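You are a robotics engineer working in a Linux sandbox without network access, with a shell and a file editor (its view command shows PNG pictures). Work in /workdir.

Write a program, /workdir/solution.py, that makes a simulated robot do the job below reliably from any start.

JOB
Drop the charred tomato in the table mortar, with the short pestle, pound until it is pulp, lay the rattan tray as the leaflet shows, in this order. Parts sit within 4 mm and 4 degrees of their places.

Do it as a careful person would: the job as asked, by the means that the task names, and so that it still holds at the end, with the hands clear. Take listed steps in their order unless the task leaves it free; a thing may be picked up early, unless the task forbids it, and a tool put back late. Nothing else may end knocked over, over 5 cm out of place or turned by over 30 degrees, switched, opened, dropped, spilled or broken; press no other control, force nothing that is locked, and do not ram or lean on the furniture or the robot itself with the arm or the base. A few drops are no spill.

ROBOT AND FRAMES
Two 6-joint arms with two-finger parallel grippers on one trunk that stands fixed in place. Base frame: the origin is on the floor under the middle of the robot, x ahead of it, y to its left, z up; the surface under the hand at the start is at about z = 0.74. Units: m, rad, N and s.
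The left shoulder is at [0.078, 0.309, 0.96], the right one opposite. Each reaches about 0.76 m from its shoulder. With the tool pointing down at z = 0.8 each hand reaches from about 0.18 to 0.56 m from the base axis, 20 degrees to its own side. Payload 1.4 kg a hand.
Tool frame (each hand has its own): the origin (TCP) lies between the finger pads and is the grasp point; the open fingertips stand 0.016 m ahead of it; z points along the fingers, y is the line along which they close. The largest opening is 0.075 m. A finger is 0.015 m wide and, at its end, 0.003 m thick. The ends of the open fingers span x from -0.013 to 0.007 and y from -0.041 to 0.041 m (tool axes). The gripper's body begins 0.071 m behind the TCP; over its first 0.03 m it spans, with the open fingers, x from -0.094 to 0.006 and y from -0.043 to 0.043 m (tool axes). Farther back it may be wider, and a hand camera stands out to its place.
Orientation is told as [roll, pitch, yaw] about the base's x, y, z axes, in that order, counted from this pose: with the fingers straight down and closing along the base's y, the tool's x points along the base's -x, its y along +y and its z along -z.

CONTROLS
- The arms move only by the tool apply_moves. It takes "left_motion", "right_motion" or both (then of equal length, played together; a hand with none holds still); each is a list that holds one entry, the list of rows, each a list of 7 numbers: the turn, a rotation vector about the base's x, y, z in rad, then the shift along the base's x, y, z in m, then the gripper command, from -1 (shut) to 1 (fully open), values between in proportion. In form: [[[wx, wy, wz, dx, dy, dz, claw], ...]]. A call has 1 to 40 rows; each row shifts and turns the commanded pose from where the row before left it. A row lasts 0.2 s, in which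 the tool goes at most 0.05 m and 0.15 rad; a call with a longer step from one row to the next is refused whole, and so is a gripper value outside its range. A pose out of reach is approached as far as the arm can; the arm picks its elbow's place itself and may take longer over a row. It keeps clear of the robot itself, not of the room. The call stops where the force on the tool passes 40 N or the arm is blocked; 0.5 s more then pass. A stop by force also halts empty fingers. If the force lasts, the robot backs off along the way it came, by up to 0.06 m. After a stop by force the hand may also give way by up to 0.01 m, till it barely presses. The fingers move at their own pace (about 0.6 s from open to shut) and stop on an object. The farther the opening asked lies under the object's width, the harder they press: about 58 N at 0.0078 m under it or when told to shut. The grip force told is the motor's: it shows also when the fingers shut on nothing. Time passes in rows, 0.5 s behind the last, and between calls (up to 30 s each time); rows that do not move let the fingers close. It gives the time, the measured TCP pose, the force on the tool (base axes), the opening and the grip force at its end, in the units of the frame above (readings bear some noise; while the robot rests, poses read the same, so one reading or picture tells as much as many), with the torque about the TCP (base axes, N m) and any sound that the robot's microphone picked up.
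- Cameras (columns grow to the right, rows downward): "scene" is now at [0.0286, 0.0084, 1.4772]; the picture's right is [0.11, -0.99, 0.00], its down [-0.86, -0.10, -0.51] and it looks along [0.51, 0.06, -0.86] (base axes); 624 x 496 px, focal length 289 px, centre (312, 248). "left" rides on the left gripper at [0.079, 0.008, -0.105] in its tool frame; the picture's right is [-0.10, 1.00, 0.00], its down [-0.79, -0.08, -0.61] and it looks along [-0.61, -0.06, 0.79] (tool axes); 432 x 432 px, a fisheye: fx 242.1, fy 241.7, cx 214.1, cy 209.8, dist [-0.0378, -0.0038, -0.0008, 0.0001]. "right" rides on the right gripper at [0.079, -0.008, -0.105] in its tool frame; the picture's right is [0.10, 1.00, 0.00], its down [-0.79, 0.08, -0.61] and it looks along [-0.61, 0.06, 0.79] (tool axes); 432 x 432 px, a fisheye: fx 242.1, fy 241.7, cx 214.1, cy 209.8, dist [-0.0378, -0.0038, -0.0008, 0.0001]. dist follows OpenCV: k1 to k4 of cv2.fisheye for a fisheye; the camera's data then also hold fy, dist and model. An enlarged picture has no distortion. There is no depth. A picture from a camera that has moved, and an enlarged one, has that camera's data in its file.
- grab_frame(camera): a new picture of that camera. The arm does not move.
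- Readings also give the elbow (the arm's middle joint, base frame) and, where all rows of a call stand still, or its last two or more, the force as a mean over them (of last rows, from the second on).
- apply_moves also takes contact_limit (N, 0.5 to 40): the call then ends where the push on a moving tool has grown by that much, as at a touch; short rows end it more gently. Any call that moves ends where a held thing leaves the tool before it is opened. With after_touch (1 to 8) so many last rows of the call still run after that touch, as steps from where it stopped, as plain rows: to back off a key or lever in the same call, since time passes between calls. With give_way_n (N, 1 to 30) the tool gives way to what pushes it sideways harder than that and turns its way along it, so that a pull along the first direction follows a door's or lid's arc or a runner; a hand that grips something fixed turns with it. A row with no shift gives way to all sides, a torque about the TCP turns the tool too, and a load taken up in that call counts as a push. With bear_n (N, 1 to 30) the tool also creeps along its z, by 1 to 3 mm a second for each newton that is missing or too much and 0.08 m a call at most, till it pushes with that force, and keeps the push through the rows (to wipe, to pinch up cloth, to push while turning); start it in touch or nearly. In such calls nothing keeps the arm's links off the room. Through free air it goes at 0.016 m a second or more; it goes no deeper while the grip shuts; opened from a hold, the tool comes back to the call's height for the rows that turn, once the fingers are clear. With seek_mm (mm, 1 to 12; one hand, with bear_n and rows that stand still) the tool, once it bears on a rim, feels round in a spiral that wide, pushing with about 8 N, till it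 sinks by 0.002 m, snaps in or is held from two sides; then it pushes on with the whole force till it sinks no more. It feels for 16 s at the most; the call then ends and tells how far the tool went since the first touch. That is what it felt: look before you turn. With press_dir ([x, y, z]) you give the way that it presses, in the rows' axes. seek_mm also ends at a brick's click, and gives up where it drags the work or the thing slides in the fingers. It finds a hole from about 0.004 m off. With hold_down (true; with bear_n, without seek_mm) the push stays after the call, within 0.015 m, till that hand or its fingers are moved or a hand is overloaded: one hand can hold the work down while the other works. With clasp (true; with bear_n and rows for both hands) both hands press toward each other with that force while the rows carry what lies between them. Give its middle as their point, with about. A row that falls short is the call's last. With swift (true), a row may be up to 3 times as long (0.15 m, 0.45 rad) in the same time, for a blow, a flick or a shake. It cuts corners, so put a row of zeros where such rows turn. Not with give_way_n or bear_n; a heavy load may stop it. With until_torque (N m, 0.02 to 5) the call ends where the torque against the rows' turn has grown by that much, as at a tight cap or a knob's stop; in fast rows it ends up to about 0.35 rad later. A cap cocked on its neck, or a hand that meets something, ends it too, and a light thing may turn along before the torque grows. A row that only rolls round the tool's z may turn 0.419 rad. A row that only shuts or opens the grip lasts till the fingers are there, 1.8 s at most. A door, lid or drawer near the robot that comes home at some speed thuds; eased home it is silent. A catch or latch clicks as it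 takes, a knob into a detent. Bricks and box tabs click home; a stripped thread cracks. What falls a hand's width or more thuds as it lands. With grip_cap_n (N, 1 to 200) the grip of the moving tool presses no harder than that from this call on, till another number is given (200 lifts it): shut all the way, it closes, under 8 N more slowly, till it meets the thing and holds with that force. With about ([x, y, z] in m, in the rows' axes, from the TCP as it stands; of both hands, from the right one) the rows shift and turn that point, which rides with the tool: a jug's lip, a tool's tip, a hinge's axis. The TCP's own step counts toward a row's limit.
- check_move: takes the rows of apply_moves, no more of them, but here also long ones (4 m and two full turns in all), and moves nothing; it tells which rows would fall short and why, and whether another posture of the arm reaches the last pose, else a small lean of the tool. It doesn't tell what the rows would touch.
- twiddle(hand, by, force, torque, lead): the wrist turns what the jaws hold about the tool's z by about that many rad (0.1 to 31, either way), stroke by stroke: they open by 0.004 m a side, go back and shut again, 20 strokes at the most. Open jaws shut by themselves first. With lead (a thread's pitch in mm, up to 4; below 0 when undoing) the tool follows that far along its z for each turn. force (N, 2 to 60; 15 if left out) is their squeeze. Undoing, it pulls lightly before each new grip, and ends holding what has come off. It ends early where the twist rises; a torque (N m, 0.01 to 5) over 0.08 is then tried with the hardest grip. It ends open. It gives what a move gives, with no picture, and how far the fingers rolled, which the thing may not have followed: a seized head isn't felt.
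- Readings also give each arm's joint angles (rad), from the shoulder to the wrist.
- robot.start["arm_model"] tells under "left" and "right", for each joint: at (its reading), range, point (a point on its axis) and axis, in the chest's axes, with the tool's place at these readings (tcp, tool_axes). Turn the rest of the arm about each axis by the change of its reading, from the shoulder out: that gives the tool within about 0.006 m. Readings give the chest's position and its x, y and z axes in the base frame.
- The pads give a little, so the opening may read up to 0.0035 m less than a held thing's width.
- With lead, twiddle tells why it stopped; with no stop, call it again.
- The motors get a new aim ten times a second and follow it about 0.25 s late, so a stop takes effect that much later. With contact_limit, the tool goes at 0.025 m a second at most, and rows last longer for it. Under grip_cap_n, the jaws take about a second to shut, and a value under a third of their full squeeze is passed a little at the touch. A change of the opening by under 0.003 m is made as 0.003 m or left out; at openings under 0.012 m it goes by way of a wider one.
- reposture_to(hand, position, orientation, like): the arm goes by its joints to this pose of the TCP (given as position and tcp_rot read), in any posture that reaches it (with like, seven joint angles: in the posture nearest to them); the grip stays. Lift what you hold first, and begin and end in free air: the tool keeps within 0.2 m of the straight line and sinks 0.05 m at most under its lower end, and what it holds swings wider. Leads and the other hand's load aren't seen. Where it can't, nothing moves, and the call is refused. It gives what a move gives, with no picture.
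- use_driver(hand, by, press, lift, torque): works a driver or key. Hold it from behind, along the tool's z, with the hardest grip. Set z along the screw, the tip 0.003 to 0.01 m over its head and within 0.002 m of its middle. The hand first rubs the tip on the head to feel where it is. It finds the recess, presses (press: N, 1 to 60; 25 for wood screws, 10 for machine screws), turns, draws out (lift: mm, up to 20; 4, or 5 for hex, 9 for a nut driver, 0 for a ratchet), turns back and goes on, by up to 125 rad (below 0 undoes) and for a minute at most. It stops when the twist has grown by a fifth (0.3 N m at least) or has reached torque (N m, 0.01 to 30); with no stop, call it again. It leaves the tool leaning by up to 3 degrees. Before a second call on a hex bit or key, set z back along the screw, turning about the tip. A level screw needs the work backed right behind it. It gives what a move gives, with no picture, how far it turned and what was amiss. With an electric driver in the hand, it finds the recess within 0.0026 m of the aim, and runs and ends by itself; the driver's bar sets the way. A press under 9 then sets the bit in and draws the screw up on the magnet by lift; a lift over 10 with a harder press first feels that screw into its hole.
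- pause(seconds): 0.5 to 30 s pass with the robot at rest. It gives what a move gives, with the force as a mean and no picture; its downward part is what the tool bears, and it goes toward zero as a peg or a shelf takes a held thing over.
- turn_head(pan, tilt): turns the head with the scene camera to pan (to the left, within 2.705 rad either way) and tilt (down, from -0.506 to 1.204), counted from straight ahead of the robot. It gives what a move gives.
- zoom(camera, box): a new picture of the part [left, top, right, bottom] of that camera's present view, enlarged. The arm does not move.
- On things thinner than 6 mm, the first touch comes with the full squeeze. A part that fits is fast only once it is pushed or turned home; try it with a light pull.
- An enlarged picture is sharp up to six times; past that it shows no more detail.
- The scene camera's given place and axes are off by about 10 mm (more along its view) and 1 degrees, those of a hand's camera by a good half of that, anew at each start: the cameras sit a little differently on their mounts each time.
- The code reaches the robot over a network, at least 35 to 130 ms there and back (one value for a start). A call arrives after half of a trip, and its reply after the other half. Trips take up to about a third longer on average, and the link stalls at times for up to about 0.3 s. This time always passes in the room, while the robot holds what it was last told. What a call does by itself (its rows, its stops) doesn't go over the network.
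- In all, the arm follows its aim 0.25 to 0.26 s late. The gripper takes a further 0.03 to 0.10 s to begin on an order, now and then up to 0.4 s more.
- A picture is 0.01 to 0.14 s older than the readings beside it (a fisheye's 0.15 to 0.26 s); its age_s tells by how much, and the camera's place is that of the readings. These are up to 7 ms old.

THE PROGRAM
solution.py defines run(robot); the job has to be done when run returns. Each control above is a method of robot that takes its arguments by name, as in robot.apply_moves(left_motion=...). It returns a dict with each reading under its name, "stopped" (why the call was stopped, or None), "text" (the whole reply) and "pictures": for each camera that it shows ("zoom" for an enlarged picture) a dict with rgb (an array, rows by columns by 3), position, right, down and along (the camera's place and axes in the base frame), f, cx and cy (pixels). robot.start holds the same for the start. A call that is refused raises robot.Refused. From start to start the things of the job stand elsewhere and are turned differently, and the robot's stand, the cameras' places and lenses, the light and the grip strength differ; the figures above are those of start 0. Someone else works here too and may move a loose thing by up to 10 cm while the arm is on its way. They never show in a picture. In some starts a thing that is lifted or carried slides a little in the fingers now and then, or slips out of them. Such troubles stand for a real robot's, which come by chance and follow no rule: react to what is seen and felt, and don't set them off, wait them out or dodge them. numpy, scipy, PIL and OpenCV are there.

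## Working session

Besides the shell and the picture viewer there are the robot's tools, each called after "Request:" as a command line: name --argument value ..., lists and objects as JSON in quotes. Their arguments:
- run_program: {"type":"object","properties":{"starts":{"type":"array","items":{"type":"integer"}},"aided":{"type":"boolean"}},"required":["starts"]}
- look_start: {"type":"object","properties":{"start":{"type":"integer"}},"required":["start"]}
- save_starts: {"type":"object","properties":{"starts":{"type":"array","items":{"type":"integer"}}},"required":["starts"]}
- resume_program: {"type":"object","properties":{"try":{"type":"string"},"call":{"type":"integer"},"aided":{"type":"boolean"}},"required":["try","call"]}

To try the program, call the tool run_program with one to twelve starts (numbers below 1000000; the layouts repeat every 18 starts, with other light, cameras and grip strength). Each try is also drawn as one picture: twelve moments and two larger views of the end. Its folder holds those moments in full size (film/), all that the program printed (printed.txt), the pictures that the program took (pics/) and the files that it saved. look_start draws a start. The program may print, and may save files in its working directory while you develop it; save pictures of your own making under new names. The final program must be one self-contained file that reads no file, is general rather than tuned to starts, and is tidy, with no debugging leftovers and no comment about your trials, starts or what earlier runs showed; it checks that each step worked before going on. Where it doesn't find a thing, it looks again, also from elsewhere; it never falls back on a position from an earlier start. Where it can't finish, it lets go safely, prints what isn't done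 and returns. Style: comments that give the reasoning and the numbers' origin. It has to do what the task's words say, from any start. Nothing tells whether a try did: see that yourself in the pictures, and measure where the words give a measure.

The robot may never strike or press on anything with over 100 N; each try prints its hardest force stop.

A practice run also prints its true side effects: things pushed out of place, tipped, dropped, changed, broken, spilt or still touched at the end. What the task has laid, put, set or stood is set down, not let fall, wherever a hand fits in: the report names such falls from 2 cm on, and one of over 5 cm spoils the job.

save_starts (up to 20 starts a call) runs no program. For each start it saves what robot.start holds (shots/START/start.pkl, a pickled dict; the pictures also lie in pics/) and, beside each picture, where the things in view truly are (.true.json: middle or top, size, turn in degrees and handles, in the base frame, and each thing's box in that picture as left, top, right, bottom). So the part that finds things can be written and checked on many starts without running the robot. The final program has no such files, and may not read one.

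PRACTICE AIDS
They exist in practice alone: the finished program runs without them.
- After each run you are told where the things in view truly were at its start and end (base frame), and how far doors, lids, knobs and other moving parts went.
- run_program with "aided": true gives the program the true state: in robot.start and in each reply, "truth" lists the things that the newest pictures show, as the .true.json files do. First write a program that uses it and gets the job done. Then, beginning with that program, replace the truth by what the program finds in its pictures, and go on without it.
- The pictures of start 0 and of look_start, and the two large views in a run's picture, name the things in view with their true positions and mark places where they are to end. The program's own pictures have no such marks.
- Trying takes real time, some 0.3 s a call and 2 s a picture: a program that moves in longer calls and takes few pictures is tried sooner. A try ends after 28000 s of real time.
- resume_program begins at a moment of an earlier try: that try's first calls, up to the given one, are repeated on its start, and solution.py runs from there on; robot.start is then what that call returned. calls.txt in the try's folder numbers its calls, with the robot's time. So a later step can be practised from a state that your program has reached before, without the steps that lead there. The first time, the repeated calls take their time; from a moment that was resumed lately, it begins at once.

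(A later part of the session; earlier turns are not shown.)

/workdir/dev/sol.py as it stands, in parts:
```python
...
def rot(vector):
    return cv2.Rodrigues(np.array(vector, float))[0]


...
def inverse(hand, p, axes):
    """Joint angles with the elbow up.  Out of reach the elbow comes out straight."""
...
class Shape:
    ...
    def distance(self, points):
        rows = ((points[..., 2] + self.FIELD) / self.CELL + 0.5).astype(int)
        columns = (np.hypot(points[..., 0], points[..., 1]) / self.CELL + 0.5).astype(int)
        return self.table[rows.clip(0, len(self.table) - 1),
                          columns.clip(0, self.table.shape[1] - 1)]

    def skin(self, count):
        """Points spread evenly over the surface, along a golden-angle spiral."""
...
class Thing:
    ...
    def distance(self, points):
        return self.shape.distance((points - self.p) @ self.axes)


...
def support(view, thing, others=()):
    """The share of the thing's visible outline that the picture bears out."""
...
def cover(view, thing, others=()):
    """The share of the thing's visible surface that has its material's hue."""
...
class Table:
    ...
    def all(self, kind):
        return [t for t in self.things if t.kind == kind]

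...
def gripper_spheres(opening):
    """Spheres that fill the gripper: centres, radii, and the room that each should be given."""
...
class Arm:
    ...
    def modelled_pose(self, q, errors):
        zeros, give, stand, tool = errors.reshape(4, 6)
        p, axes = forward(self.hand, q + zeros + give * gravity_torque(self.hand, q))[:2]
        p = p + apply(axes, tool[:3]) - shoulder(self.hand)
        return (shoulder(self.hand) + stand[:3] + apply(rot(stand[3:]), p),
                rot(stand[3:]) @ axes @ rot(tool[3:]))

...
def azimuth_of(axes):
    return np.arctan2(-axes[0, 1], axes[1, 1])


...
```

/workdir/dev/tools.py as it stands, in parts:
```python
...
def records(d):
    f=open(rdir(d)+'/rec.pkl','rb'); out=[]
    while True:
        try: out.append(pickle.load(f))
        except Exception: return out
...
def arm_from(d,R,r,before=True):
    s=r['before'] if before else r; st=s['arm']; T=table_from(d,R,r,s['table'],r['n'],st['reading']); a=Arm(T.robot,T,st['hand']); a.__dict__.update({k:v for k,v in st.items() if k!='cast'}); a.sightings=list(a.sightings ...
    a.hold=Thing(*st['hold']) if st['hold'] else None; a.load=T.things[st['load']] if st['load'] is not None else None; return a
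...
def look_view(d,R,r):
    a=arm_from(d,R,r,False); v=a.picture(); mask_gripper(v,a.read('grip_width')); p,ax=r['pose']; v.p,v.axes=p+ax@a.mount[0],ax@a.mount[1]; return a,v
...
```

```bash
cd /workdir/dev; cat wrap.py tools.py chk.py raw.py slides.py show.py ed.py build.py; ls; ls ../runs | tail -30; nproc; free -g
```

```text
# ======== development wrapper ========
import pickle, time, copy, traceback, os, glob
cv2.setNumThreads(1)
np.set_printoptions(precision=1, suppress=True, linewidth=200)
LOG = open('log.txt', 'w'); REC = open('rec.pkl', 'wb'); STATE = {'n': 0, 't': 0, 'job': None}
def log(*a): print(f"{STATE['n']:3d} {STATE['t']:.0f}", *a, file=LOG, flush=True)
def rec(kind, **k): pickle.dump(dict(kind=kind, n=STATE['n'], **k), REC); REC.flush()
def ser(t): return None if t is None else (t.kind, t.p.copy(), t.axes.copy())
def arm_state(a): return dict({k: copy.copy(v) for k, v in a.__dict__.items() if k not in ('robot', 'table', 'reading', 'load', 'hold', 'view')}, reading={k: v for k, v in a.reading.items() if k not in ('pictures', 'arm_model', 'truth')}, hold=ser(a.hold), load=a.table.things.index(a.load) if a.load in a.table.things else None)
def table_state(T): return dict(things=[ser(t) for t in T.things], mats=T.mats, stock=dict(T.stock), cam=(T.camera.p, T.camera.axes), cast=T.cast)
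class Spy:
    def __init__(s, r): s.r = r; s.start = r.start; s.Refused = r.Refused
    def __getattr__(s, name):
        def f(**k):
            o = getattr(s.r, name)(**k); STATE['n'] += 1; STATE['t'] = o.get('time', STATE['t'])
            rec('call', name=name, args=k, reply={a: b for a, b in o.items() if a != 'pictures'})
            extra = [l for l in o['text'].split('\n') if not l.startswith(('time', 'left', 'right', 'chest', 'head')) and l.strip()] if name == 'apply_moves' else []
            if o.get('stopped') or any(w in o['text'] for w in ('sound', 'heard', 'reach', 'thud')): log('  !!', o.get('stopped'), extra)
            return o
        return f
def around(owner, name):
    def deco(fn):
        orig = owner[name] if isinstance(owner, dict) else getattr(owner, name)
        w = lambda *a, **k: fn(orig, *a, **k)
        owner.__setitem__(name, w) if isinstance(owner, dict) else setattr(owner, name, w)
    return deco
G = globals()
@around(Arm, 'look')
def _(orig, a, *x, **k):
    before = dict(arm=arm_state(a), table=table_state(a.table)); p0, R0 = a.pose(); h0 = ser(a.hold)
    try: return orig(a, *x, **k)
    finally:
        p, R = a.pose(); rec('look', before=before, arm=arm_state(a), table=table_state(a.table), pose=(p, R))
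        log('  look', (p - p0) * 1e3, np.degrees(rotvec(R @ R0.T)), *(['held', (a.hold.p - h0[1]) * 1e3, np.degrees(rotvec(a.hold.axes @ h0[2].T)), 'lean %.1f' % np.degrees(a.load.lean)] if h0 and a.hold else []))
@around(Arm, 'calibrate')
def _(orig, a):
    m = a.mount[0]; orig(a); e = a.errors; log('calibrated', a.hand, len(a.sightings), 'mount', (a.mount[0] - m) * 1e3, np.degrees(e[:6]), e[12:15] * 1e3, np.degrees(e[15:18]))
@around(Arm, 'settle')
def _(orig, a, p, axes, tol, up, point=np.zeros(3), **k):
    off = lambda: (a.pose()[0] + a.pose()[1] @ point - p - axes @ point) * 1e3
    o = off(); n = STATE['n']; r = orig(a, p, axes, tol, up, point, **k); log('  settle', STATE['n'] - n, o, off(), 'ang %.1f' % np.degrees(norm(rotvec(a.pose()[1] @ axes.T)))); return r
@around(Arm, 'take_up')
def _(orig, a, t): orig(a, t); log('  gripped w %.1f f %.1f' % (a.read('grip_width') * 1e3, a.read('grip_force')))
@around(G, 'sight')
def _(orig, a, t, *x, **k):
    p = t and t.p; r = orig(a, t, *x, **k)
    if t and t.kind != 'tray': log('  sight', t.kind, (t.p - p) * 1e3)
    return r
@around(G, 'pick')
def _(orig, a, t, pose, *x): log('PICK', a.hand, t.kind, t.p * 1e3, 'tilt %.0f' % np.degrees(np.arccos(-pose[1][2, 2]))); return orig(a, t, pose, *x)
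@around(G, 'put')
def _(orig, a, place, *x): STATE['place'] = place; log(' PUT', place.p * 1e3); return orig(a, place, *x)
@around(G, 'let_go')
def _(orig, a, *x): log('  release off', (a.load.p - STATE.get('place', a.load).p) * 1e3, 'lean %.1f' % np.degrees(a.load.lean), 'F', a.read('ft_force')); return orig(a, *x)
@around(Table, 'read_tray')
def _(orig, T, v): orig(T, v); rec('weave', rgb=v.rgb.astype(np.uint8), pose=(v.p, v.axes), focal=v.focal, centre=v.centre, tray=ser(T.tray)); log('tray', T.tray.p * 1e3, round(np.degrees(rotvec(T.tray.axes)[2]), 1), 'missing', T.missing())
@around(Table, 'review')
def _(orig, T, *x):
    before = table_state(T); old = {t: t.p for t in T.things}; n = STATE['n']; V = orig(T, *x)
    rec('review', first=n + 1, before=before, table=table_state(T), arms=[arm_state(a) for a in STATE['job'].arms], job={k: v for k, v in STATE['job'].__dict__.items() if isinstance(v, (bool, int, float))})
    log('review', *[f'{t.kind} {(t.p - old[t]) * 1e3}' for t in T.things if t in old and norm(t.p - old[t]) > 1e-3], *[f'LOST {t.kind}' for t in old if t not in T.things], *[f'NEW {t.kind} {t.p * 1e3} {np.degrees(t.lean):.0f}' for t in T.things if t not in old]); return V
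@around(Job, '__init__')
def _(orig, j, r): orig(j, r); STATE['job'] = j
@around(Setback, '__init__')
def _(orig, s, m): orig(s, m); log('SETBACK', m)
@around(Arm, 'play')
def _(orig, a, rows, **k):
    orig(a, rows, **k)
    if k.get('swift'): log('  blow', (a.load.p - a.table.all('mortar')[0].p) * 1e3, a.read('ft_force'))
@around(Job, 'lay')
def _(orig, j, kind):
    r = orig(j, kind)
    if r: log('DONE', kind, *[min(((t.p - pl.p) * 1e3 for t in j.table.all(kind)), key=norm) for pl in j.table.places(kind)])
    return r
@around(Arm, 'lower')
def _(orig, a, g): n = STATE['n']; r = orig(a, g); log('  lower', STATE['n'] - n, (a.load.p - g) * 1e3, 'F', a.read('ft_force')); return r
@around(Table, 'redness')
def _(orig, T, m): r = orig(T, m); log('redness %.0f' % r); return r
def records(d):
    f = open(d + '/rec.pkl', 'rb'); out = []
    while True:
        try: out.append(pickle.load(f))
        except EOFError: return out
def restore(robot, d, n):
    """The job as it was at the review that ended with call n."""
    import json
    from PIL import Image
    R = records(d); s = [r for r in R if r['kind'] == 'review' and r['n'] == n][0]; w = [r for r in R if r['kind'] == 'weave' and r['n'] <= n][0]
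    robot.start = dict(robot.start, pictures={c: dict(json.load(open(f'{d}/pics/000_{c}.json')), rgb=np.array(Image.open(f'{d}/pics/000_{c}.png').convert('RGB'))) for c in ('scene', 'left', 'right')})
    open('parent.txt', 'w').write(d)
    j = Job(robot); T = j.table; t = s['table']; T.things = [Thing(*x) for x in t['things']]; T.tray = T.all('tray')[0]; T.mats, T.stock = t['mats'], t['stock']; T.camera.p, T.camera.axes = t['cam']
    v = View(dict(robot.start['pictures']['scene'], rgb=w['rgb']), T.cast); v.p, v.axes = w['pose']; v.focal, v.centre = w['focal'], w['centre']; tr = Thing(*w['tray']); T.weave = Weave(v, tr, [tr]); T.weave.tray = T.tray; rec(**{k: x for k, x in w.items() if k != 'n'})
    for a, st in zip(j.arms, s['arms']): a.__dict__.update(st)
    j.__dict__.update(s['job'])
    return j
_run = G.get('run')
def run(robot):
    t0 = time.time(); c0 = time.process_time()
    try: G.get('experiment', _run)(Spy(robot))
    except Exception: log(traceback.format_exc()); print(traceback.format_exc()[-100:])
    log('end: real %.0f cpu %.0f' % (time.time() - t0, time.process_time() - c0))
import sys,os,json,glob,pickle,time
sys.path.insert(0,'/workdir/dev')
import build; open('/workdir/dev/sol.py','w').write(build.source())
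import sol
from sol import *
from PIL import Image
np.set_printoptions(precision=2,suppress=True,linewidth=200)
KIND={'charred tomato':'tomato','table mortar':'mortar','short pestle':'pestle','rattan tray':'tray','rice basket':'basket','sticky rice ball':'rice ball','basket lid':'lid','round aubergine':'aubergine'}
def pic(f):
    d=json.load(open(f.replace('.png','.json'))); d['rgb']=np.array(Image.open(f).convert('RGB')); return d
def true_things(T):
    if isinstance(T,int): T=json.load(open(f'/workdir/shots/{T%18}/pics/000_scene.true.json'))['things']
    L=[Thing(KIND[t['name']],[*t['centre'][:2],t['foot_top_z'][0]]) for t in T if t['name'] in KIND]
    return L+[Thing('cup',t.p) for t in L if t.kind=='pestle']
def mont(ims,cols,out='/tmp/a.png'):
    h=max(i.shape[0] for i in ims); w=max(i.shape[1] for i in ims); W=np.zeros((h*((len(ims)+cols-1)//cols),w*min(cols,len(ims)),3),np.uint8)
    for k,i in enumerate(ims): W[h*(k//cols):h*(k//cols)+i.shape[0],w*(k%cols):w*(k%cols)+i.shape[1]]=i if i.ndim==3 else i[...,None]
    Image.fromarray(W).save(out)
def draw(v,pts,scale=1.,img=None,col=(0,255,255),r=0):
    if img is None: img=cv2.resize(v.rgb.astype(np.uint8),None,fx=scale,fy=scale,interpolation=cv2.INTER_CUBIC)
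    for u in np.round((np.asarray(pts)+0.5)*scale-0.5).astype(int):
        if abs(u).max()<9999: cv2.circle(img,tuple(int(x) for x in u),r,col,-1)
    return img
def rdir(r): return r if os.path.isdir(str(r)) else sorted(glob.glob(f'/workdir/runs/*{r}'))[-1]
def records(d):
    f=open(rdir(d)+'/rec.pkl','rb'); out=[]
    while True:
        try: out.append(pickle.load(f))
        except Exception: return out
_P={}
def npic(d,n):
    d=rdir(d)
    if d not in _P: _P[d]=dict(zip([r['n'] for r in records(d) if r['kind']=='call' and r['name'] in('zoom','grab_frame')][::-1],sorted((f for f in glob.glob(d+'/pics/*.png') if '/000_' not in f),key=lambda f:-int(os.path.basename(f).split('_')[0]))))
    return pic(_P[d][n])
class Replay:
    Refused=KeyError
    def __init__(s,d,n,reading=None):
        s.d=rdir(d); s.n=n; root=open(s.d+'/parent.txt').read() if os.path.exists(s.d+'/parent.txt') else s.d; s.start=dict(reading or {},pictures={c:pic(f'{root}/pics/000_{c}.png') for c in ('scene','left','right')})
    def grab_frame(s,camera): s.n+=1; return {'pictures':{camera:npic(s.d,s.n-1)}}
    def zoom(s,camera,box): s.n+=1; return {'pictures':{'zoom':npic(s.d,s.n-1)}}
_W={}
def table_from(d,R,r,t,n,reading=None):
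    T=Table(Replay(d,n,reading)); T.things=[Thing(*x) for x in t['things']]; T.tray=T.all('tray')[0]; T.mats,T.stock=t['mats'],t['stock']; T.camera.p,T.camera.axes=t['cam']
    w=[x for x in R if x['kind']=='weave' and x['n']<n][0]
    if (d,w['n']) not in _W:
        v=View(dict(T.robot.start['pictures']['scene'],rgb=w['rgb']),T.cast); v.p,v.axes=w['pose']; v.focal,v.centre=w['focal'],w['centre']; _W.clear(); _W[d,w['n']]=Weave(v,Thing(*w['tray']),[Thing(*w['tray'])])
    T.weave=_W[d,w['n']]; T.weave.tray=T.tray; return T
def arm_from(d,R,r,before=True):
    s=r['before'] if before else r; st=s['arm']; T=table_from(d,R,r,s['table'],r['n'],st['reading']); a=Arm(T.robot,T,st['hand']); a.__dict__.update({k:v for k,v in st.items() if k!='cast'}); a.sightings=list(a.sightings)
    a.hold=Thing(*st['hold']) if st['hold'] else None; a.load=T.things[st['load']] if st['load'] is not None else None; return a
def overlay(v,things,scale=1.,hi=None):
    im=draw(v,np.zeros((0,2)),scale)
    for t in things: draw(v,visible_outline(v,t,things)[1],scale,im,(255,0,255) if t is hi else (0,255,255),int(scale>1.6))
    return im
def look_view(d,R,r):
    a=arm_from(d,R,r,False); v=a.picture(); mask_gripper(v,a.read('grip_width')); p,ax=r['pose']; v.p,v.axes=p+ax@a.mount[0],ax@a.mount[1]; return a,v
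def label(im,s): return cv2.putText(np.ascontiguousarray(im),str(s),(4,im.shape[0]-8),0,.6,(255,255,0),2)

if os.path.exists('/tmp/a.png') and 'KEEP' not in os.environ: os.remove('/tmp/a.png')
def scatter(x,y,c=None,title='',w=260,h=240):
    x,y=np.array(x,float),np.array(y,float); im=np.full((h,w,3),255,np.uint8); x0,x1,y0,y1=x.min(),x.max()+1e-9,y.min(),y.max()+1e-9
    X=lambda v:int(10+(v-x0)/(x1-x0)*(w-20)); Y=lambda v:int(h-20-(v-y0)/(y1-y0)*(h-40))
    cv2.line(im,(X(0),0),(X(0),h),(200,200,200)); cv2.line(im,(0,Y(0)),(w,Y(0)),(200,200,200)); cv2.rectangle(im,(0,0),(w-1,h-1),(0,0,0))
    for k in range(len(x)): cv2.circle(im,(X(x[k]),Y(y[k])),2,[(0,0,255),(255,0,0),(0,160,0),(200,0,200),(0,180,180),(200,150,0),(0,0,0)][int(c[k])%7 if c is not None else 0],-1)
    cv2.putText(im,f'{title} y {y0:.1f}..{y1:.1f}',(3,12),0,.4,(0,0,0)); cv2.putText(im,f'x {x0:.1f}..{x1:.1f}',(3,h-4),0,.4,(0,0,0)); return im
"""chk.py run...: last true offsets (aided runs)"""
from tools import *
def truths(R): return [(r['n'],r['reply']['truth']) for r in R if r['kind']=='call' and r['reply'].get('truth')]
def items(t): return t['things'] if isinstance(t,dict) else t
if __name__=='__main__':
  for d in sorted(sum([glob.glob(f'/workdir/runs/{a}*') for a in sys.argv[1:]],[])):
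    R=records(d); last={}
    for n,t in truths(R):
        L=[(KIND[x['name']],np.array(x['centre'])*1e3,x) for x in items(t) if x['name'] in KIND]; tr=[x for x in L if x[0]=='tray']
        if not tr: continue
        c=tr[0][1]; yaw=[r for r in R if r['kind']=='weave'][0]['tray'][2]; ax=turn('z',np.radians(tr[0][2]['yaw']+90))
        for kind in ('mortar','aubergine','basket','rice ball','lid'):
            for k,m in enumerate(RINGS.get(kind,RINGS['basket'])):
                p=c+ax@m*1e3
                for kk,q,x in L:
                    if kk==kind and norm((q-p)[:2])<15 and q[2]<{'mortar':853,'aubergine':829,'basket':848,'rice ball':848,'lid':885}[kind]:
                        ref=last['basket',k][2] if kind in('rice ball','lid') and ('basket',k) in last else p; last[kind,k]=((q-ref)[:2],x['tilt'],q)
    print(d[14:],*[f"{kind[:3]}"+''.join(f"({last[kind,k][0][0]:.0f},{last[kind,k][0][1]:.0f}"+(f" T{last[kind,k][1]})" if last[kind,k][1] else ")") for k in range(3) if (kind,k) in last) for kind in ('mortar','aubergine','basket','rice ball','lid')])
"""raw.py run hand kind a-b ..."""
from chk import *
d,h,kind=sys.argv[1:4]; R=records(d)
for rng in sys.argv[4:]:
  a,b=map(int,rng.split('-')); pos=np.zeros(3)
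  for r in R:
    if r['kind']!='call': continue
    o=r['reply']; pos=np.array(o.get(h+'_position',pos))
    if a<=r['n']<=b:
        s=f"{r['n']} "
        if h+'_motion' in r['args']: m=np.array(r['args'][h+'_motion'][0]); s+=f"{len(m)} rows {np.round(m[:,3:6].sum(0)*1e3,1)} open {(m[0,6]+1)*37.5:.0f} -> {np.round(pos*1e3,1)} w {o[h+'_grip_width']*1e3:.1f} f {o[h+'_grip_force']} F {o[h+'_ft_force']} t {o['time']} {(o['stopped'] or '')[:18]} {[l for l in o['text'].split(chr(10)) if 'heard' in l] or ''}"
        L=[x for x in items(o.get('truth') or []) if KIND.get(x['name'])==kind]
        if L: x=min(L,key=lambda x:norm(x['centre']-pos)); s+=f" TRUE {x['centre']} tilt {x['tilt']}"
        if len(s)>5: print(s)
from tools import *
for d in sorted(sum([glob.glob(f'/workdir/runs/{a}*') for a in sys.argv[1:]],[])):
    out=[]
    for r in records(d):
        if r['kind']=='look' and r['arm']['hold'] and r['before']['arm']['hold']:
            a,b=r['before']['arm']['hold'],r['arm']['hold']; dp=(Thing(*b).middle-Thing(*a).middle)*1e3; dr=np.degrees(np.cross(a[2][:,2],b[2][:,2]))
            if norm(dp)>(6 if a[0] in('tomato','mortar','pestle') else 3) or norm(dr)>(7 if a[0]=='mortar' else 4): out.append(f"{r['n']}{a[0][:3]}{np.round(dp).astype(int)}{np.round(dr).astype(int) if a[0] not in ROUND else ''}".replace('  ',' ').replace('[ ','['))
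    print(d[14:],*out)
"""show.py scale cols run:n[,n..] ..."""
from tools import *
scale=float(sys.argv[1]); ims=[]
for arg in sys.argv[3:]:
    d,ns=arg.split(':'); R=records(d)
    for n in ns.split(','):
        raw=n.endswith('r'); n=int(n.rstrip('r'))
        r=[r for r in R if r['kind']=='look' and r['n']==n]; rv=[r for r in R if r['kind']=='review' and r['first']<=n<=r['n']]
        if r and not raw: a,v=look_view(d,R,r[0]); im=overlay(v,a.table.things,scale,a.load)[:int(340*scale)]
        elif rv and not raw: T=table_from(d,R,rv[0],rv[0]['table'],n); v=T.picture(); im=overlay(v,T.things,scale*.692)
        else:
            im=npic(d,n)['rgb']; k=scale*432/im.shape[1]; im=cv2.resize(im,None,fx=k,fy=k,interpolation=cv2.INTER_CUBIC if k>1 else cv2.INTER_AREA)[:int(343*scale)]
        ims.append(label(im,n))
mont(ims,int(sys.argv[2]))
import glob
def sub(old,new,count=1):
    hits=[f for f in glob.glob('/workdir/dev/src/*.py') if old in open(f).read()]
    assert len(hits)==1,(len(hits),old[:80])
    s=open(hits[0]).read(); assert s.count(old)==count,(s.count(old),old[:80]); open(hits[0],'w').write(s.replace(old,new))
def span(a,b,new):
    """replace from a up to (not including) b; b None = end of file"""
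    hits=[f for f in glob.glob('/workdir/dev/src/*.py') if a in open(f).read()]
    assert len(hits)==1,(len(hits),a[:80])
    s=open(hits[0]).read(); assert s.count(a)==1,a; i=s.index(a); j=len(s) if b is None else s.index(b,i+1); open(hits[0],'w').write(s[:i]+new+s[j:])
import glob,sys
def source(): return ''.join(open(f).read() for f in sorted(glob.glob('/workdir/dev/src/*.py'))).rstrip()+'\n'
if __name__=='__main__':
    s=source(); open('/workdir/dev/sol.py','w').write(s)
    if len(sys.argv)>1:
        for f in sys.argv[1:]:
            if f!='final': s+='\n\n'+open(f).read()
        open('/workdir/solution.py','w').write(s)
D.pkl
SC.pkl
a.png
all2.sh
arm.py
arm2.py
arm3.py
b.png
ba.py
ba2.py
build.py
chk.py
col.py
dims.py
ed.py
fing.py
fr.py
hand.pkl
kin.py
m0.png
m1.png
m2.png
mont.py
poses.pkl
poses2.pkl
raw.py
ring.py
ring2.py
show.py
slides.py
sol.py
src
src_v1
survey.py
t1.py
t2.py
t2d.py
t3.py
tools.py
vis.py
weave.py
wrap.py
x1.py
x2.py
x3.py
zero.py
002_start1
003_start1
004_start0
004_start14
004_start3
005_start1
006_start1
007_start1
008_start0
008_start1
008_start3
009_start0
009_start3
010_start0
010_start1
010_start11
010_start3
010_start6
010_start7
2
               total        used        free      shared  buff/cache   available
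Mem:               3           0           3           0           0           3
Swap:              0           0           0
```

```bash
cd /workdir/dev; sed -n '/PICK right mortar/,$p' ../runs/010_start6/log.txt | cut -c1-220 | head -120; cat ../runs/010_start6/printed.txt | head -30; ls ../runs/010_start6
```

```text
Trying again: the mortar is not where it was.
Trying again: the mortar is not where it was.
Trying again: the mortar is not where it was.
Looking again: the tray is not where it was.
Looking again: the basket cannot be set down as it is held.
Trying again: the basket cannot be set down as it is held.
 cannot be set down as it is held")
<run_path>.Setback: the basket cannot be set down as it is held

calls.txt
film
film.png
log.txt
pics
printed.txt
rec.pkl
solution.py
```

```bash
cd /workdir/dev; sed -n '/PICK .* mortar/,$p' ../runs/010_start6/log.txt | cut -c1-200 | head -90
```

```text
112 158 PICK left mortar [ 408.1 -205.3  745. ] tilt 37
114 166   look [-2.7  1.6 -0.5] [ 0.1  0.4 -0. ]
114 166   sight mortar [ 0.1 -0.1  0. ]
114 166   settle 0 [-1.5  2.2  5.5] [-1.5  2.2  5.5] ang 0.5
116 169   look [ 1.  -0.8  1.6] [0.8 0.5 0.2]
116 169 SETBACK the mortar is not where it was
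120 175 review
120 175 PICK left mortar [ 407.3 -205.7  745. ] tilt 37
122 182   look [-0.6  0.6 -2. ] [-0.8 -0.6 -0.3]
122 182   sight mortar [0.4 0.5 0. ]
122 182   settle 0 [-1.3 -0.   0.8] [-1.3 -0.   0.8] ang 1.0
124 185   look [-0.3 -1.2  2. ] [0.7 0.5 0.2]
124 185 SETBACK the mortar is not where it was
128 191 review
128 191 PICK left mortar [ 407.  -205.8  745. ] tilt 37
130 198   look [ 0.5  1.3 -2.1] [-0.6 -0.5 -0.1]
130 198   sight mortar [0.2 0.3 0. ]
130 198   settle 0 [0.4 1.8 0.5] [0.4 1.8 0.5] ang 1.2
132 200   look [ 0.4 -0.5  2. ] [0.6 0.6 0.3]
132 200 SETBACK the mortar is not where it was
136 207 review
136 207 PICK left mortar [ 407.1 -205.8  745. ] tilt 37
138 214   look [-1.8 -0.2 -2.6] [-0.7 -0.6 -0.2]
138 214   sight mortar [0.  0.5 0. ]
138 214   settle 0 [ 0.  -0.1 -4.6] [ 0.  -0.1 -4.6] ang 0.3
140 216   look [ 2.  -0.2  2.4] [ 0.7  0.8 -0. ]
140 216   sight mortar [ 0.8 -0.7  0. ]
141 218   settle 1 [ 0.3 -0.9  7.1] [-0.   0.6  0.2] ang 0.3
141 218   gripped w 28.3 f 0.0
144 222   look [-1.7 -0.1 -2.6] [-0.3 -0.4 -0. ] held [-1.2 -8.  -4.6] [ 5.4 -0.3 -0.8] lean 4.4
144 222  PUT [526.9  99.3 808.5]
146 226   look [0.2 1.5 0.2] [ 0.  -0.2 -0.2] held [ 1.5  0.3 -0.9] [1.1 0.9 0. ] lean 3.7
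148 229   look [ 0.3  1.2 -0.2] [-0.   0.   0.1] held [ 0.8  1.8 -1.6] [0.6 0.3 1.2] lean 1.4
152 233   settle 4 [-4.4  8.2 -7.9] [-0.6 -0.6 -3. ] ang 0.4
157 238   lower 5 [-0.1  0.1 -0.6] F [-1.9  1.2 -1.4]
157 238   release off [-0.1  0.1 -0.6] lean 0.2 F [-1.9  1.2 -1.4]
164 247 review mortar [ 0.4 -3.8  0. ]
164 247 DONE mortar [ 0.3 -3.6  0. ]
164 247 PICK right aubergine [ 636.3 -241.3  745. ] tilt 24
166 255   look [-1.4 -0.1  0.9] [-0.2  0.2 -0.1]
166 255   sight aubergine [-1.6  0.   0. ]
166 255   settle 0 [-0.9 -2.5  3.2] [-0.9 -2.5  3.2] ang 0.9
168 257   look [0.7 0.2 0.1] [ 0.   0.  -0.2]
168 257   sight aubergine [0.8 0.3 0. ]
170 259   settle 2 [1.6 1.2 2.7] [ 0.6  0.3 -1.4] ang 0.1
170 259   gripped w 56.3 f 0.0
173 264   look [-0.4  0.6 -0.6] [ 0.  -0.1  0.2] held [-3.7  1.4 -0.5] [-0.  0. -0.] lean 0.7
173 264  PUT [362.  -80.8 740. ]
175 270   look [-2.4  3.8 -1.9] [ 0.1 -1.4 -1.2] held [ 0.5 -1.3  0.2] [-0. -0.  0.] lean 1.4
177 271   look [-1.6 -0.2 -0.4] [ 0.6 -0.2  0.3] held [ 0.4 -0.1 -0.9] [-0. -0.  0.] lean 0.3
178 272   settle 1 [-3.9 -2.9 -0.6] [1.5 0.8 1.2] ang 0.4
181 275   lower 3 [ 0.3  0.8 -1.3] F [0.  0.4 1.1]
181 275   release off [ 0.3  0.8 -1.3] lean 0.1 F [0.  0.4 1.1]
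187 283 review aubergine [ 2.2 -5.1 -0. ]
187 283 PICK left aubergine [364.5 -85.2 740. ] tilt 21
189 289   look [-0.8 -4.4  1.1] [-0.4  0.1 -0.2]
189 289   sight aubergine [-0.  -0.5  0. ]
190 290   settle 1 [ 1.4 -4.9  3.6] [-2.2 -1.  -3.1] ang 0.4
192 292   look [-0.8 -0.3  1. ] [-0.4  1.4 -0.4]
192 292   sight aubergine [ 0.4 -0.1  0. ]
194 294   settle 2 [-0.6 -1.2  6.9] [ 0.1  0.9 -1.4] ang 0.3
194 294   gripped w 55.6 f 0.2
197 299   look [ 0.9  1.4 -2.1] [ 0.8 -2.1  0.5] held [-0.3  0.6 -1. ] [-0. -0.  0.] lean 2.6
197 299  PUT [588.6 199.8 808.5]
199 305   look [-0.8 -1.5  0.4] [-0.4  0.6 -0.2] held [ 1.2  0.2 -1.7] [-0. -0.  0.] lean 1.0
201 307   look [0.  0.  0.3] [-0.1 -0.  -0.1] held [ 0.4  0.  -0.7] [-0. -0.  0.] lean 0.4
202 308   settle 1 [ 0.2 -1.2  3. ] [ 0.6 -0.4  2.5] ang 0.4
205 311   lower 3 [ 0.6 -0.3  0.5] F [ 0.7 -0.9  1.5]
205 311   release off [ 0.6 -0.3  0.5] lean 0.7 F [ 0.7 -0.9  1.5]
211 319 review aubergine [ 0.2 -1.8 -0. ]
211 319 PICK right aubergine [ 643.8 -315.9  745. ] tilt 33
213 324   look [ 5.1 -2.6  0.7] [-0.  -2.   1.2]
213 324   sight aubergine [1.2 1.1 0. ]
214 326   settle 1 [ 6.4 -4.   5.5] [-1.2 -0.4 -3.6] ang 0.7
216 327   look [-1.2  0.2  2.7] [-0.8  2.4 -0.3]
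216 327   sight aubergine [ 3.2 -1.9  0. ]
222 333   settle 6 [-5.7  3.3  5.3] [-0.3 -0.2 -0.6] ang 0.2
222 333   gripped w 56.3 f 0.0
225 338   look [ 0.6  1.2 -0.5] [0.  0.4 0.2] held [ 5.9  0.  -1.8] [-0. -0.  0.] lean 0.7
225 338  PUT [583.3  -4.5 808.5]
227 343   look [ 0.5 -1.3 -0.3] [ 0.1  0.5 -0.1] held [ 0.1 -0.1 -0.6] [-0. -0.  0.] lean 0.9
229 345   look [-0.  -0.2 -0.5] [0.1 0.2 0. ] held [ 1.1 -0.4 -3.3] [-0. -0.  0.] lean 0.3
230 346   settle 1 [-1.5 -2.4  0.7] [1.  0.2 2.5] ang 0.3
236 352   lower 6 [2.9 1.9 0.8] F [1.9 1.  2.9]
236 352   release off [2.9 1.9 0.8] lean 2.1 F [1.9 1.  2.9]
243 362 review aubergine [3.7 1.7 0. ]
243 362 PICK right aubergine [590.   -0.9 808.5] tilt 33
245 368   look [ 0.5 -0.9  0.1] [ 0.   0.  -0.1]
245 368   sight aubergine [-0.4 -0.5  0. ]
245 368   settle 0 [ 1.8 -1.8 -2.6] [ 1.8 -1.8 -2.6] ang 0.8
```

View /workdir/runs/010_start6/film.png

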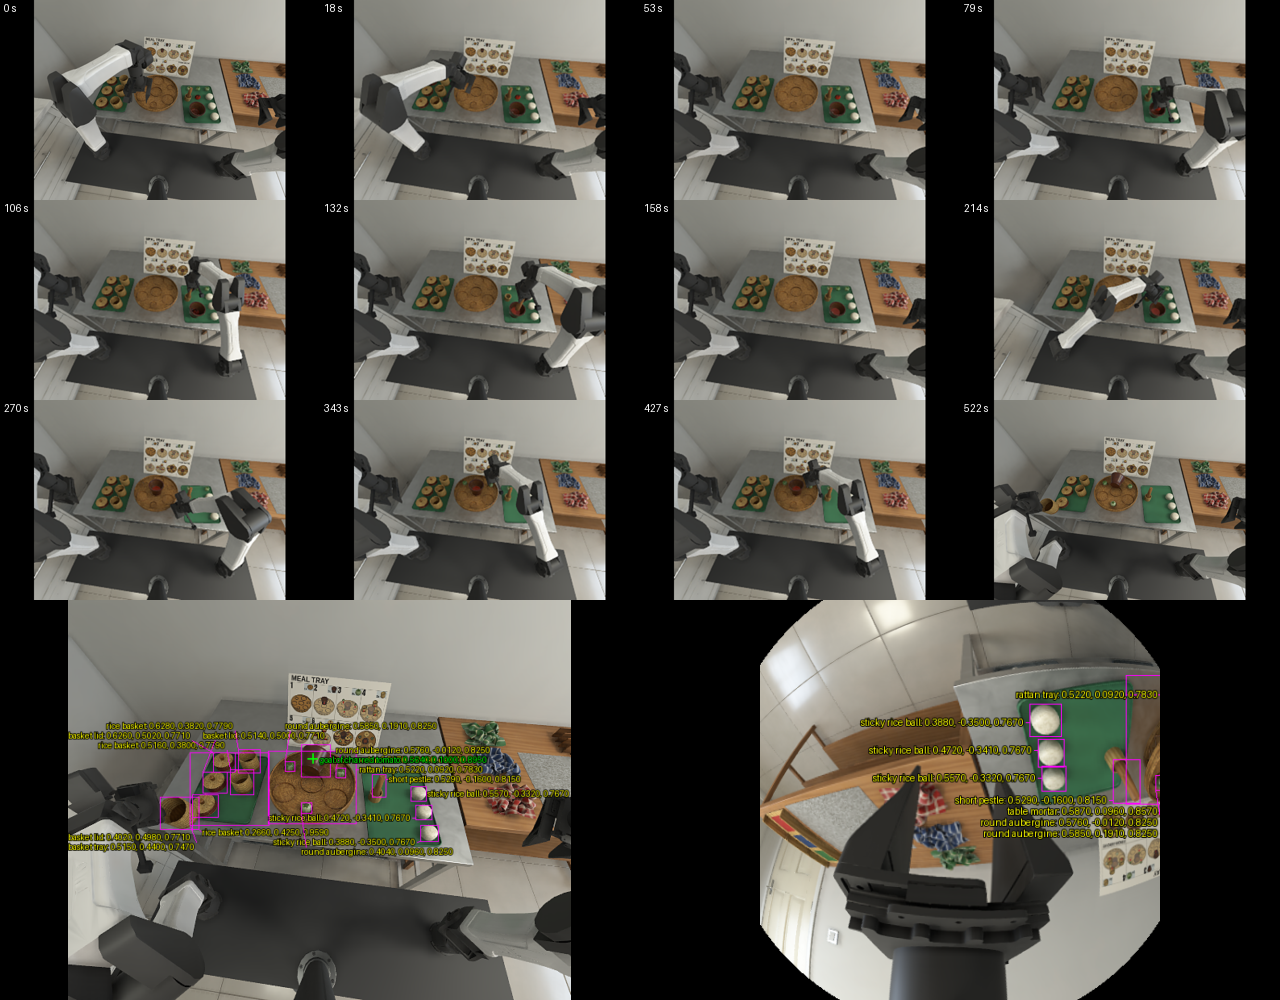

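```bash
cd /workdir/dev; sed -n '/^243 362 PICK/,$p' ../runs/010_start6/log.txt | cut -c1-250 | grep -v "^ \|^Trace" | head -120
```

```text
243 362 PICK right aubergine [590.   -0.9 808.5] tilt 33
245 368   look [ 0.5 -0.9  0.1] [ 0.   0.  -0.1]
245 368   sight aubergine [-0.4 -0.5  0. ]
245 368   settle 0 [ 1.8 -1.8 -2.6] [ 1.8 -1.8 -2.6] ang 0.8
247 370   look [ 0.3 -0.1  0.3] [-0.1  0.   0. ]
247 370   sight aubergine [1.9 0.7 0. ]
252 375   settle 5 [-1.4 -1.1  1.5] [ 0.7 -0.3  0.7] ang 0.2
252 375   gripped w 56.0 f 0.0
255 380   look [-0.8  1.  -0.5] [ 0.2 -0.1  0.1] held [-1.  -0.8 -0.9] [ 0. -0. -0.] lean 0.6
255 380  PUT [583.3  -4.5 808.5]
257 383   look [-0.4  0.9  0.1] [-0.3  0.   0.1] held [-0.3 -0.2  0.1] [ 0. -0. -0.] lean 0.8
259 385   look [ 0.6 -0.9 -0.4] [-0.   0.  -0.2] held [ 1.5  0.1 -3.6] [-0. -0.  0.] lean 0.6
261 388   settle 2 [-4.3 -2.8 -2.8] [0.9 0.2 2.2] ang 0.5
264 390   lower 3 [1.3 0.8 0.7] F [0.5 2.2 1.6]
264 390   release off [1.3 0.8 0.7] lean 0.6 F [0.5 2.2 1.6]
270 398 review aubergine [1. 2. 0.]
270 398 PICK right aubergine [585.6  -1.7 808.5] tilt 33
272 405   look [ 0.1 -0.7  0.1] [ 0.1 -0.1 -0.1]
272 405   sight aubergine [ 0.1 -0.6  0. ]
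272 405   settle 0 [-0.  -2.5 -6.6] [-0.  -2.5 -6.6] ang 1.2
274 407   look [0.6 0.4 1.4] [-0.2 -0.  -0. ]
274 407   sight aubergine [0.5 0.4 0. ]
277 410   settle 3 [ 1.9 -0.1  6.8] [-0.   0.4  1.4] ang 0.2
277 410   gripped w 56.0 f 0.0
280 415   look [-0.4 -0.7 -1.1] [0.  0.1 0. ] held [-1.8  0.2 -2.1] [-0. -0.  0.] lean 0.9
280 415  PUT [583.3  -4.5 808.5]
282 418   look [ 0.2 -0.1  0.2] [-0.1  0.1  0. ] held [-0.2 -0.3  0.3] [-0. -0.  0.] lean 0.6
284 420   look [-0.3  0.3 -0.2] [0.2 0.  0. ] held [-0.7 -0.1  0.5] [ 0. -0. -0.] lean 0.3
284 420   settle 0 [ 0.2  0.6 -1.8] [ 0.2  0.6 -1.8] ang 0.3
287 424   lower 3 [-0.5  0.1 -0.8] F [2.1 1.3 1.4]
287 424   release off [-0.5  0.1 -0.8] lean 0.1 F [2.1 1.3 1.4]
294 434 review aubergine [-2.6  0.1  0. ]
294 434 PICK right aubergine [ 628.8 -166.6  745. ] tilt 24
296 440   look [ 0.2 -0.2  0.1] [-0.1 -0.   0.1]
296 440   sight aubergine [ 0.2 -0.3  0. ]
297 441   settle 1 [-1.6 -2.6 -4.8] [ 0.4 -0.6  0.1] ang 0.2
299 443   look [ 0.3 -0.2  1.1] [0.  0.1 0. ]
299 443   sight aubergine [ 0.1 -0.   0. ]
303 447   settle 4 [4.2 0.7 7.5] [ 0.2 -1.2 -0.7] ang 0.1
303 447   gripped w 56.3 f 0.0
306 452   look [-0.3  0.4 -0.6] [-0.1 -0.1  0. ] held [-0.4 -1.5  2.2] [0. 0. 0.] lean 0.7
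306 452  PUT [409.  102.3 808.5]
308 458   look [-1.1  0.3  0.1] [ 0.  -0.1 -0.1] held [ 0.7  0.  -0.7] [-0. -0.  0.] lean 0.2
310 460   look [-1.   1.2 -0.3] [-0.1  0.1  0.2] held [ 0.3 -0.2 -0.8] [-0. -0.  0.] lean 0.2
312 462   settle 2 [-2.3 -0.  -2. ] [-0.4  0.2 -1.8] ang 0.2
315 465   lower 3 [ 0.5  0.2 -0.2] F [-0.5  0.3  2.7]
315 465   release off [ 0.5  0.2 -0.2] lean 0.3 F [-0.5  0.3  2.7]
321 473 review
321 473 DONE aubergine [ 0.8 -2.1 -0. ] [-3.1  0.2  0. ] [-0.2  0.7  0. ]
321 473 PICK left basket [409.4 386.2 745. ] tilt 36
323 478   look [-0.8  2.8  0.7] [0.1 0.  0.4]
323 478   sight basket [-1.  -0.3  0. ]
324 479   settle 1 [3.8 3.8 4.6] [-1.5  0.1 -1.4] ang 0.3
326 481   look [-0.1 -0.4  0.2] [ 0.1  0.1 -0.1]
326 481   sight basket [-0.3 -0.3  0. ]
327 482   settle 1 [1.5 0.2 0.6] [-0.2 -0.1 -0.5] ang 0.1
327 482   gripped w 23.1 f 0.1
330 487   look [-0.3  0.3  1.3] [-0.2  1.  -0. ] held [-4.7 -1.1 -1.9] [ 1.6 -2.3 -2.1] lean 2.5
330 487  PUT [639.9  96.2 808.5]
332 492   look [-0.8  1.2 -1.2] [-0.1 -1.   0.2] held [ 16.7   5.4 -33.9] [15.3  1.5 23.7] lean 2.2
334 495   look [ 1.3 -1.8  1.4] [-0.4 -0.2  0.3] held [  1.3   5.7 -13.6] [ 1.6 -8.5 10.9] lean 20.1
334 495 SETBACK the tray is not where it was
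340 500 review LOST mortar
342 507   look [ 1.7 -0.8  0.5] [ 0.  -0.1 -0.3]
343 511  PUT [639.9  96.2 808.5]
343 511 SETBACK the basket cannot be set down as it is held
348 511 review
350 518   look [ 0.6 -0.5 -0.1] [ 0.   0.1 -0.1]
351 522  PUT [639.9  96.2 808.5]
351 522 SETBACK the basket cannot be set down as it is held
351 522  PUT [639.9  96.2 808.5]
351 522 SETBACK the basket cannot be set down as it is held
351 522 Traceback (most recent call last):
<run_path>.Setback: the basket cannot be set down as it is held

During handling of the above exception, another exception occurred:

<run_path>.Setback: the basket cannot be set down as it is held

351 522 end: real 1099 cpu 81
```

```bash
cd /workdir/dev; python show.py 1.3 3 010_start6:116,326,330,332r,332,334r; python raw.py 010_start6 left basket 328-335; python raw.py 010_start6 left mortar 328-335 | grep TRUE; python - <<'E'
from tools import *
E
python show.py 1.3 3 010_start6:116,326,330,332r,332,334r
```

```text
328 8 rows [0. 0. 0.] open 0 -> [391.8 417.  806.6] w 4.9 f 28.2 F [-0.8, 0.3, 0.2] t 485.3   TRUE [0.403, 0.377, 0.781] tilt 4
329 5 rows [ 0.1  0.2 40.3] open 0 -> [387.8 414.7 841.8] w 4.9 f 28.2 F [-0.2, -0.1, -1.0] t 486.9   TRUE [0.398, 0.375, 0.815] tilt 3
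330  TRUE [0.398, 0.375, 0.815] tilt 3
331 22 rows [ 258.1 -306.8   45.1] open 0 -> [656.5 111.9 898.8] w 4.9 f 26.0 F [3.4, -0.3, 1.1] t 492.5   TRUE [0.643, 0.091, 0.866] tilt 3
332  TRUE [0.643, 0.091, 0.866] tilt 3
333 5 rows [ 17.5 -19.9 -29.5] open 0 -> [697.   92.4 937.1] w 4.6 f 25.3 F [-6.3, 2.8, 9.7] t 494.6   TRUE [0.662, 0.08, 0.859] tilt 8
334  TRUE [0.662, 0.08, 0.859] tilt 8
335 23 rows [-427.   375.1  125.7] open 0 -> [239.9 468.3 991.4] w 4.6 f 25.4 F [1.9, 2.2, 2.8] t 500.5   TRUE [0.267, 0.426, 0.961] tilt 14
328 8 rows [0. 0. 0.] open 0 -> [391.8 417.  806.6] w 4.9 f 28.2 F [-0.8, 0.3, 0.2] t 485.3   TRUE [0.522, 0.088, 0.849] tilt 0
329 5 rows [ 0.1  0.2 40.3] open 0 -> [387.8 414.7 841.8] w 4.9 f 28.2 F [-0.2, -0.1, -1.0] t 486.9   TRUE [0.522, 0.088, 0.849] tilt 0
330  TRUE [0.522, 0.088, 0.849] tilt 0
331 22 rows [ 258.1 -306.8   45.1] open 0 -> [656.5 111.9 898.8] w 4.9 f 26.0 F [3.4, -0.3, 1.1] t 492.5   TRUE [0.585, 0.091, 0.858] tilt 81
332  TRUE [0.585, 0.091, 0.858] tilt 81
333 5 rows [ 17.5 -19.9 -29.5] open 0 -> [697.   92.4 937.1] w 4.6 f 25.3 F [-6.3, 2.8, 9.7] t 494.6   TRUE [0.587, 0.096, 0.857] tilt 81
334  TRUE [0.587, 0.096, 0.857] tilt 81
335 23 rows [-427.   375.1  125.7] open 0 -> [239.9 468.3 991.4] w 4.6 f 25.4 F [1.9, 2.2, 2.8] t 500.5   TRUE [0.587, 0.096, 0.857] tilt 81
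```

View /tmp/a.png

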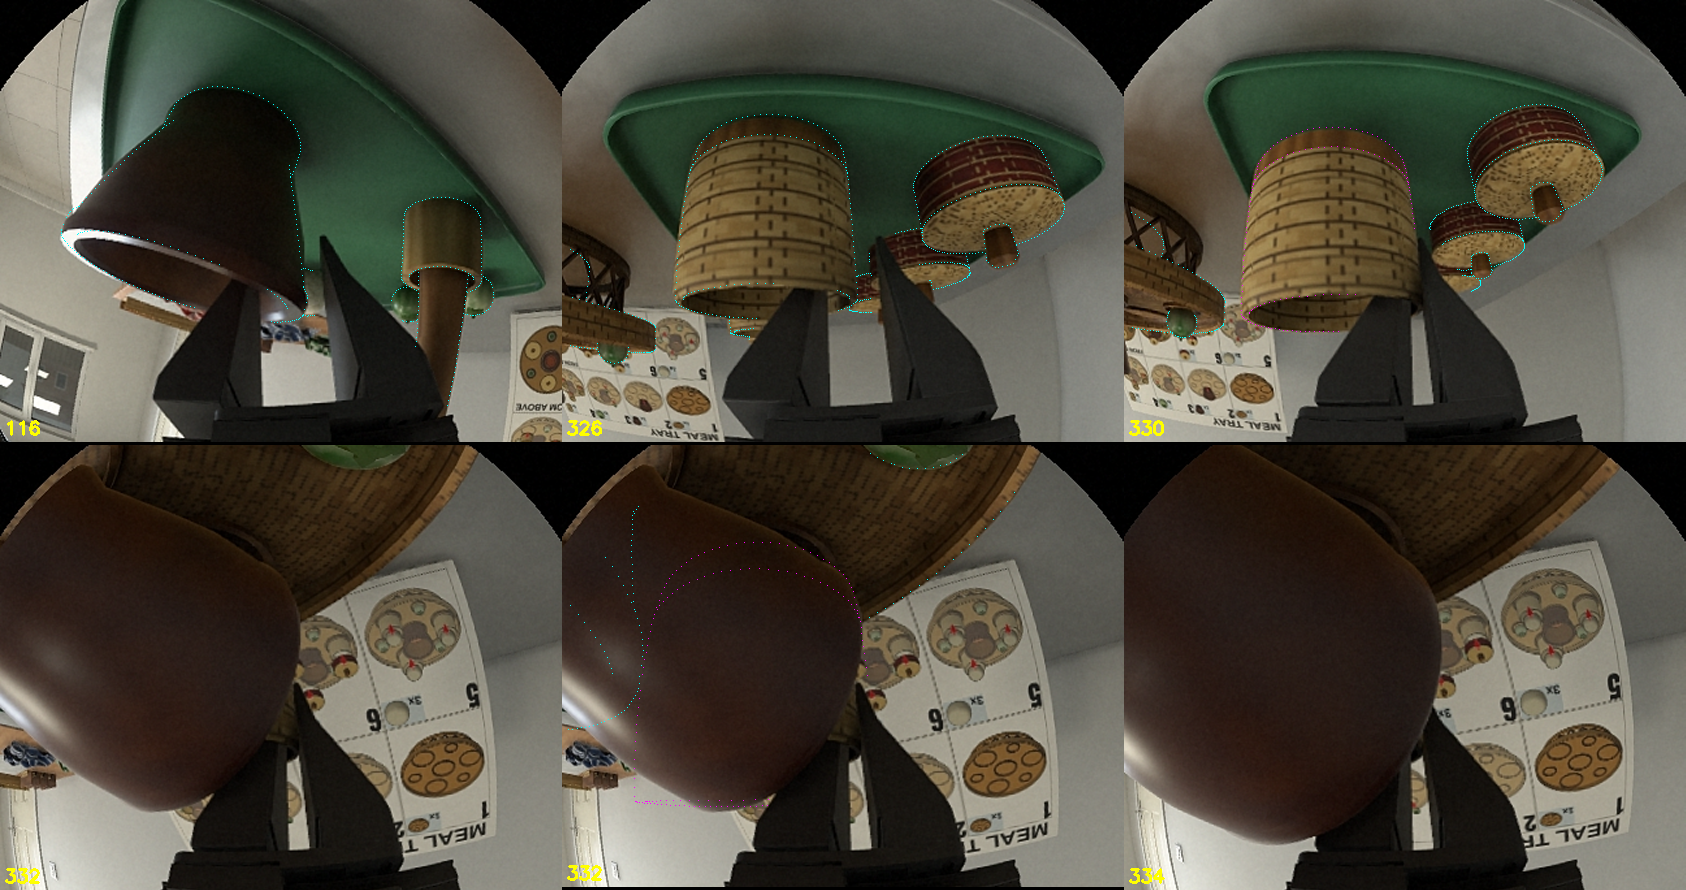

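```bash
cd /workdir/dev; cat > t4.py <<'E'
from tools import *
d='010_start6'; R=records(d)
r=[r for r in R if r['kind']=='look' and r['n']==330][0]
a=arm_from(d,R,r,False)
c=[r for r in R if r['kind']=='call' and r['n']==331][0]
rows=np.array(c['args']['left_motion'][0]); p,ax=a.aim
cen,rad,_=gripper_spheres(0.005)
mort=a.table.all('mortar')
for row in rows:
    p=p+row[3:6]; ax=rot(row[:3])@ax; q=inverse('left',p,ax); tp,ta=a.modelled_pose(q,a.errors); tp=tp+a.leftover[0]; ta=a.leftover[1]@ta
    g=mort[0].distance(tp+cen@ta.T)-rad; sk=a.hold.p+a.hold.shape.skin(200)@a.hold.axes.T
    print(tp*1e3,np.degrees(azimuth_of(ta)).round(),np.degrees(q).round(),'grip gap %.0f'%(g.min()*1e3),cen[g.argmin()]*1e3,'load gap %.0f'%(mort[0].distance(tp+sk@ta.T).min()*1e3))
print(c['reply']['text'])
r=[r for r in R if r['kind']=='look' and r['n']==116][0]; a,v=look_view(d,R,r); m=a.table.all('mortar')[0]; print(support(v,m,a.table.things),cover(v,m,a.table.things))
E
python t4.py
```

```text
[391.12 417.17 851.71] 14.0 [ 19.   2.  49. -89.  -2.  -6.] grip gap 66 [  88.    0. -117.] load gap 93
[391.13 417.17 891.18] 14.0 [ 19.  -3.  43. -79.  -2.  -6.] grip gap 75 [  88.    0. -117.] load gap 90
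[391.13 417.17 930.66] 14.0 [ 19.  -7.  37. -69.  -2.  -6.] grip gap 80 [ -44.    0. -170.] load gap 90
[391.13 417.17 970.14] 14.0 [ 19.  -9.  29. -59.  -2.  -6.] grip gap 80 [ -44.    0. -170.] load gap 95
[391.13 417.17 985.93] 14.0 [ 19.  -9.  26. -56.  -2.  -6.] grip gap 80 [ -44.    0. -170.] load gap 98
[401.79 405.41 985.93] 12.0 [ 17.  -8.  25. -56.  -1.  -6.] grip gap 80 [ -44.    0. -170.] load gap 98
[428.42 376.01 985.93] 8.0 [ 10.  -3.  21. -57.   1.  -4.] grip gap 80 [ -44.    0. -170.] load gap 98
[455.05 346.6  985.93] 4.0 [  5.   1.  16. -57.   2.  -3.] grip gap 80 [ -44.    0. -170.] load gap 98
[481.68 317.2  985.93] 0.0 [ -0.   7.  10. -56.   2.  -2.] grip gap 80 [ -44.    0. -170.] load gap 98
[508.31 287.79 985.94] -4.0 [ -4.  13.   3. -55.   3.  -2.] grip gap 80 [ -44.    0. -170.] load gap 79
[534.95 258.38 985.94] -8.0 [ -8.  19.  -5. -53.   3.  -3.] grip gap 80 [ -44.    0. -170.] load gap 55
[561.58 228.98 985.94] -12.0 [-11.  26. -15. -50.   2.  -4.] grip gap 79 [ -44.    0. -170.] load gap 45
[588.21 199.57 985.95] -16.0 [-13.  34. -28. -46.   2.  -5.] grip gap 62 [ -44.    0. -170.] load gap 42
[614.85 170.17 985.96] -20.0 [-16.  45. -46. -39.   1.  -7.] grip gap 52 [ -44.    0. -170.] load gap 42
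[624.12 145.51 985.96] -24.0 [-18.  54. -62. -31.   0.  -8.] grip gap 49 [ -44.    0. -170.] load gap 42
[621.39 137.88 985.96] -25.0 [-18.  53. -61. -32.  -0.  -9.] grip gap 48 [ -44.    0. -170.] load gap 41
[629.08 135.66 971.07] -25.0 [-18.  55. -61. -33.  -0.  -9.] grip gap 48 [ -44.    0. -170.] load gap 27
[644.45 131.22 933.85] -25.0 [-18.  59. -60. -39.  -0.  -9.] grip gap 50 [ -44.    0. -170.] load gap 12
[652.13 129.   896.63] -25.0 [-18.  60. -53. -47.  -0.  -9.] grip gap 39 [  88.    0. -117.] load gap 20
[652.13 129.   881.73] -25.0 [-18.  59. -48. -50.  -0.  -9.] grip gap 27 [  88.    0. -117.] load gap 21
[652.13 129.   881.73] -25.0 [-18.  59. -48. -50.  -0.  -9.] grip gap 27 [  88.    0. -117.] load gap 21
[652.13 129.   881.73] -25.0 [-18.  59. -48. -50.  -0.  -9.] grip gap 27 [  88.    0. -117.] load gap 21
time: 492.5
left_position: [0.6565, 0.1119, 0.8988]
left_tcp_rot: [0.143, -0.703, -0.52]
left_ft_force: [3.4, -0.3, 1.1]
left_mean force: [3.88, -0.42, 2.07]
left_moment: [-0.02, 0.09, 0.0]
left_grip_width: 0.0049
left_grip_force: 26.0
left_joint angles: [0.319, 1.052, 0.0, 0.686, 0.688, 1.583, -0.152]
left_elbow: [0.2971, 0.2221, 1.0909]
right_position: [0.2498, -0.4737, 1.0281]
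right_tcp_rot: [-0.025, -0.272, -0.386]
right_ft_force: [0.4, 0.1, -0.3]
right_mean force: [-0.33, 0.36, 0.01]
right_moment: [0.0, 0.04, 0.01]
right_grip_width: 0.05
right_grip_force: 0.0
right_joint angles: [-0.728, -0.126, 0.0, 1.738, 1.264, 1.504, -0.33]
right_elbow: [0.05, -0.291, 1.2222]
left joints allow a turn about the tool's z of: [1.92, -2.269]
chest position: [0.0001, -0.0001, 0.9602]
chest axes: [[1.0, 0.0, 0.0], [0.0, 1.0, 0.0], [0.0, 0.0, 1.0]]
head pan, tilt: [0.122, 1.012]
0.42410714285714285 0.40145985401459855
```

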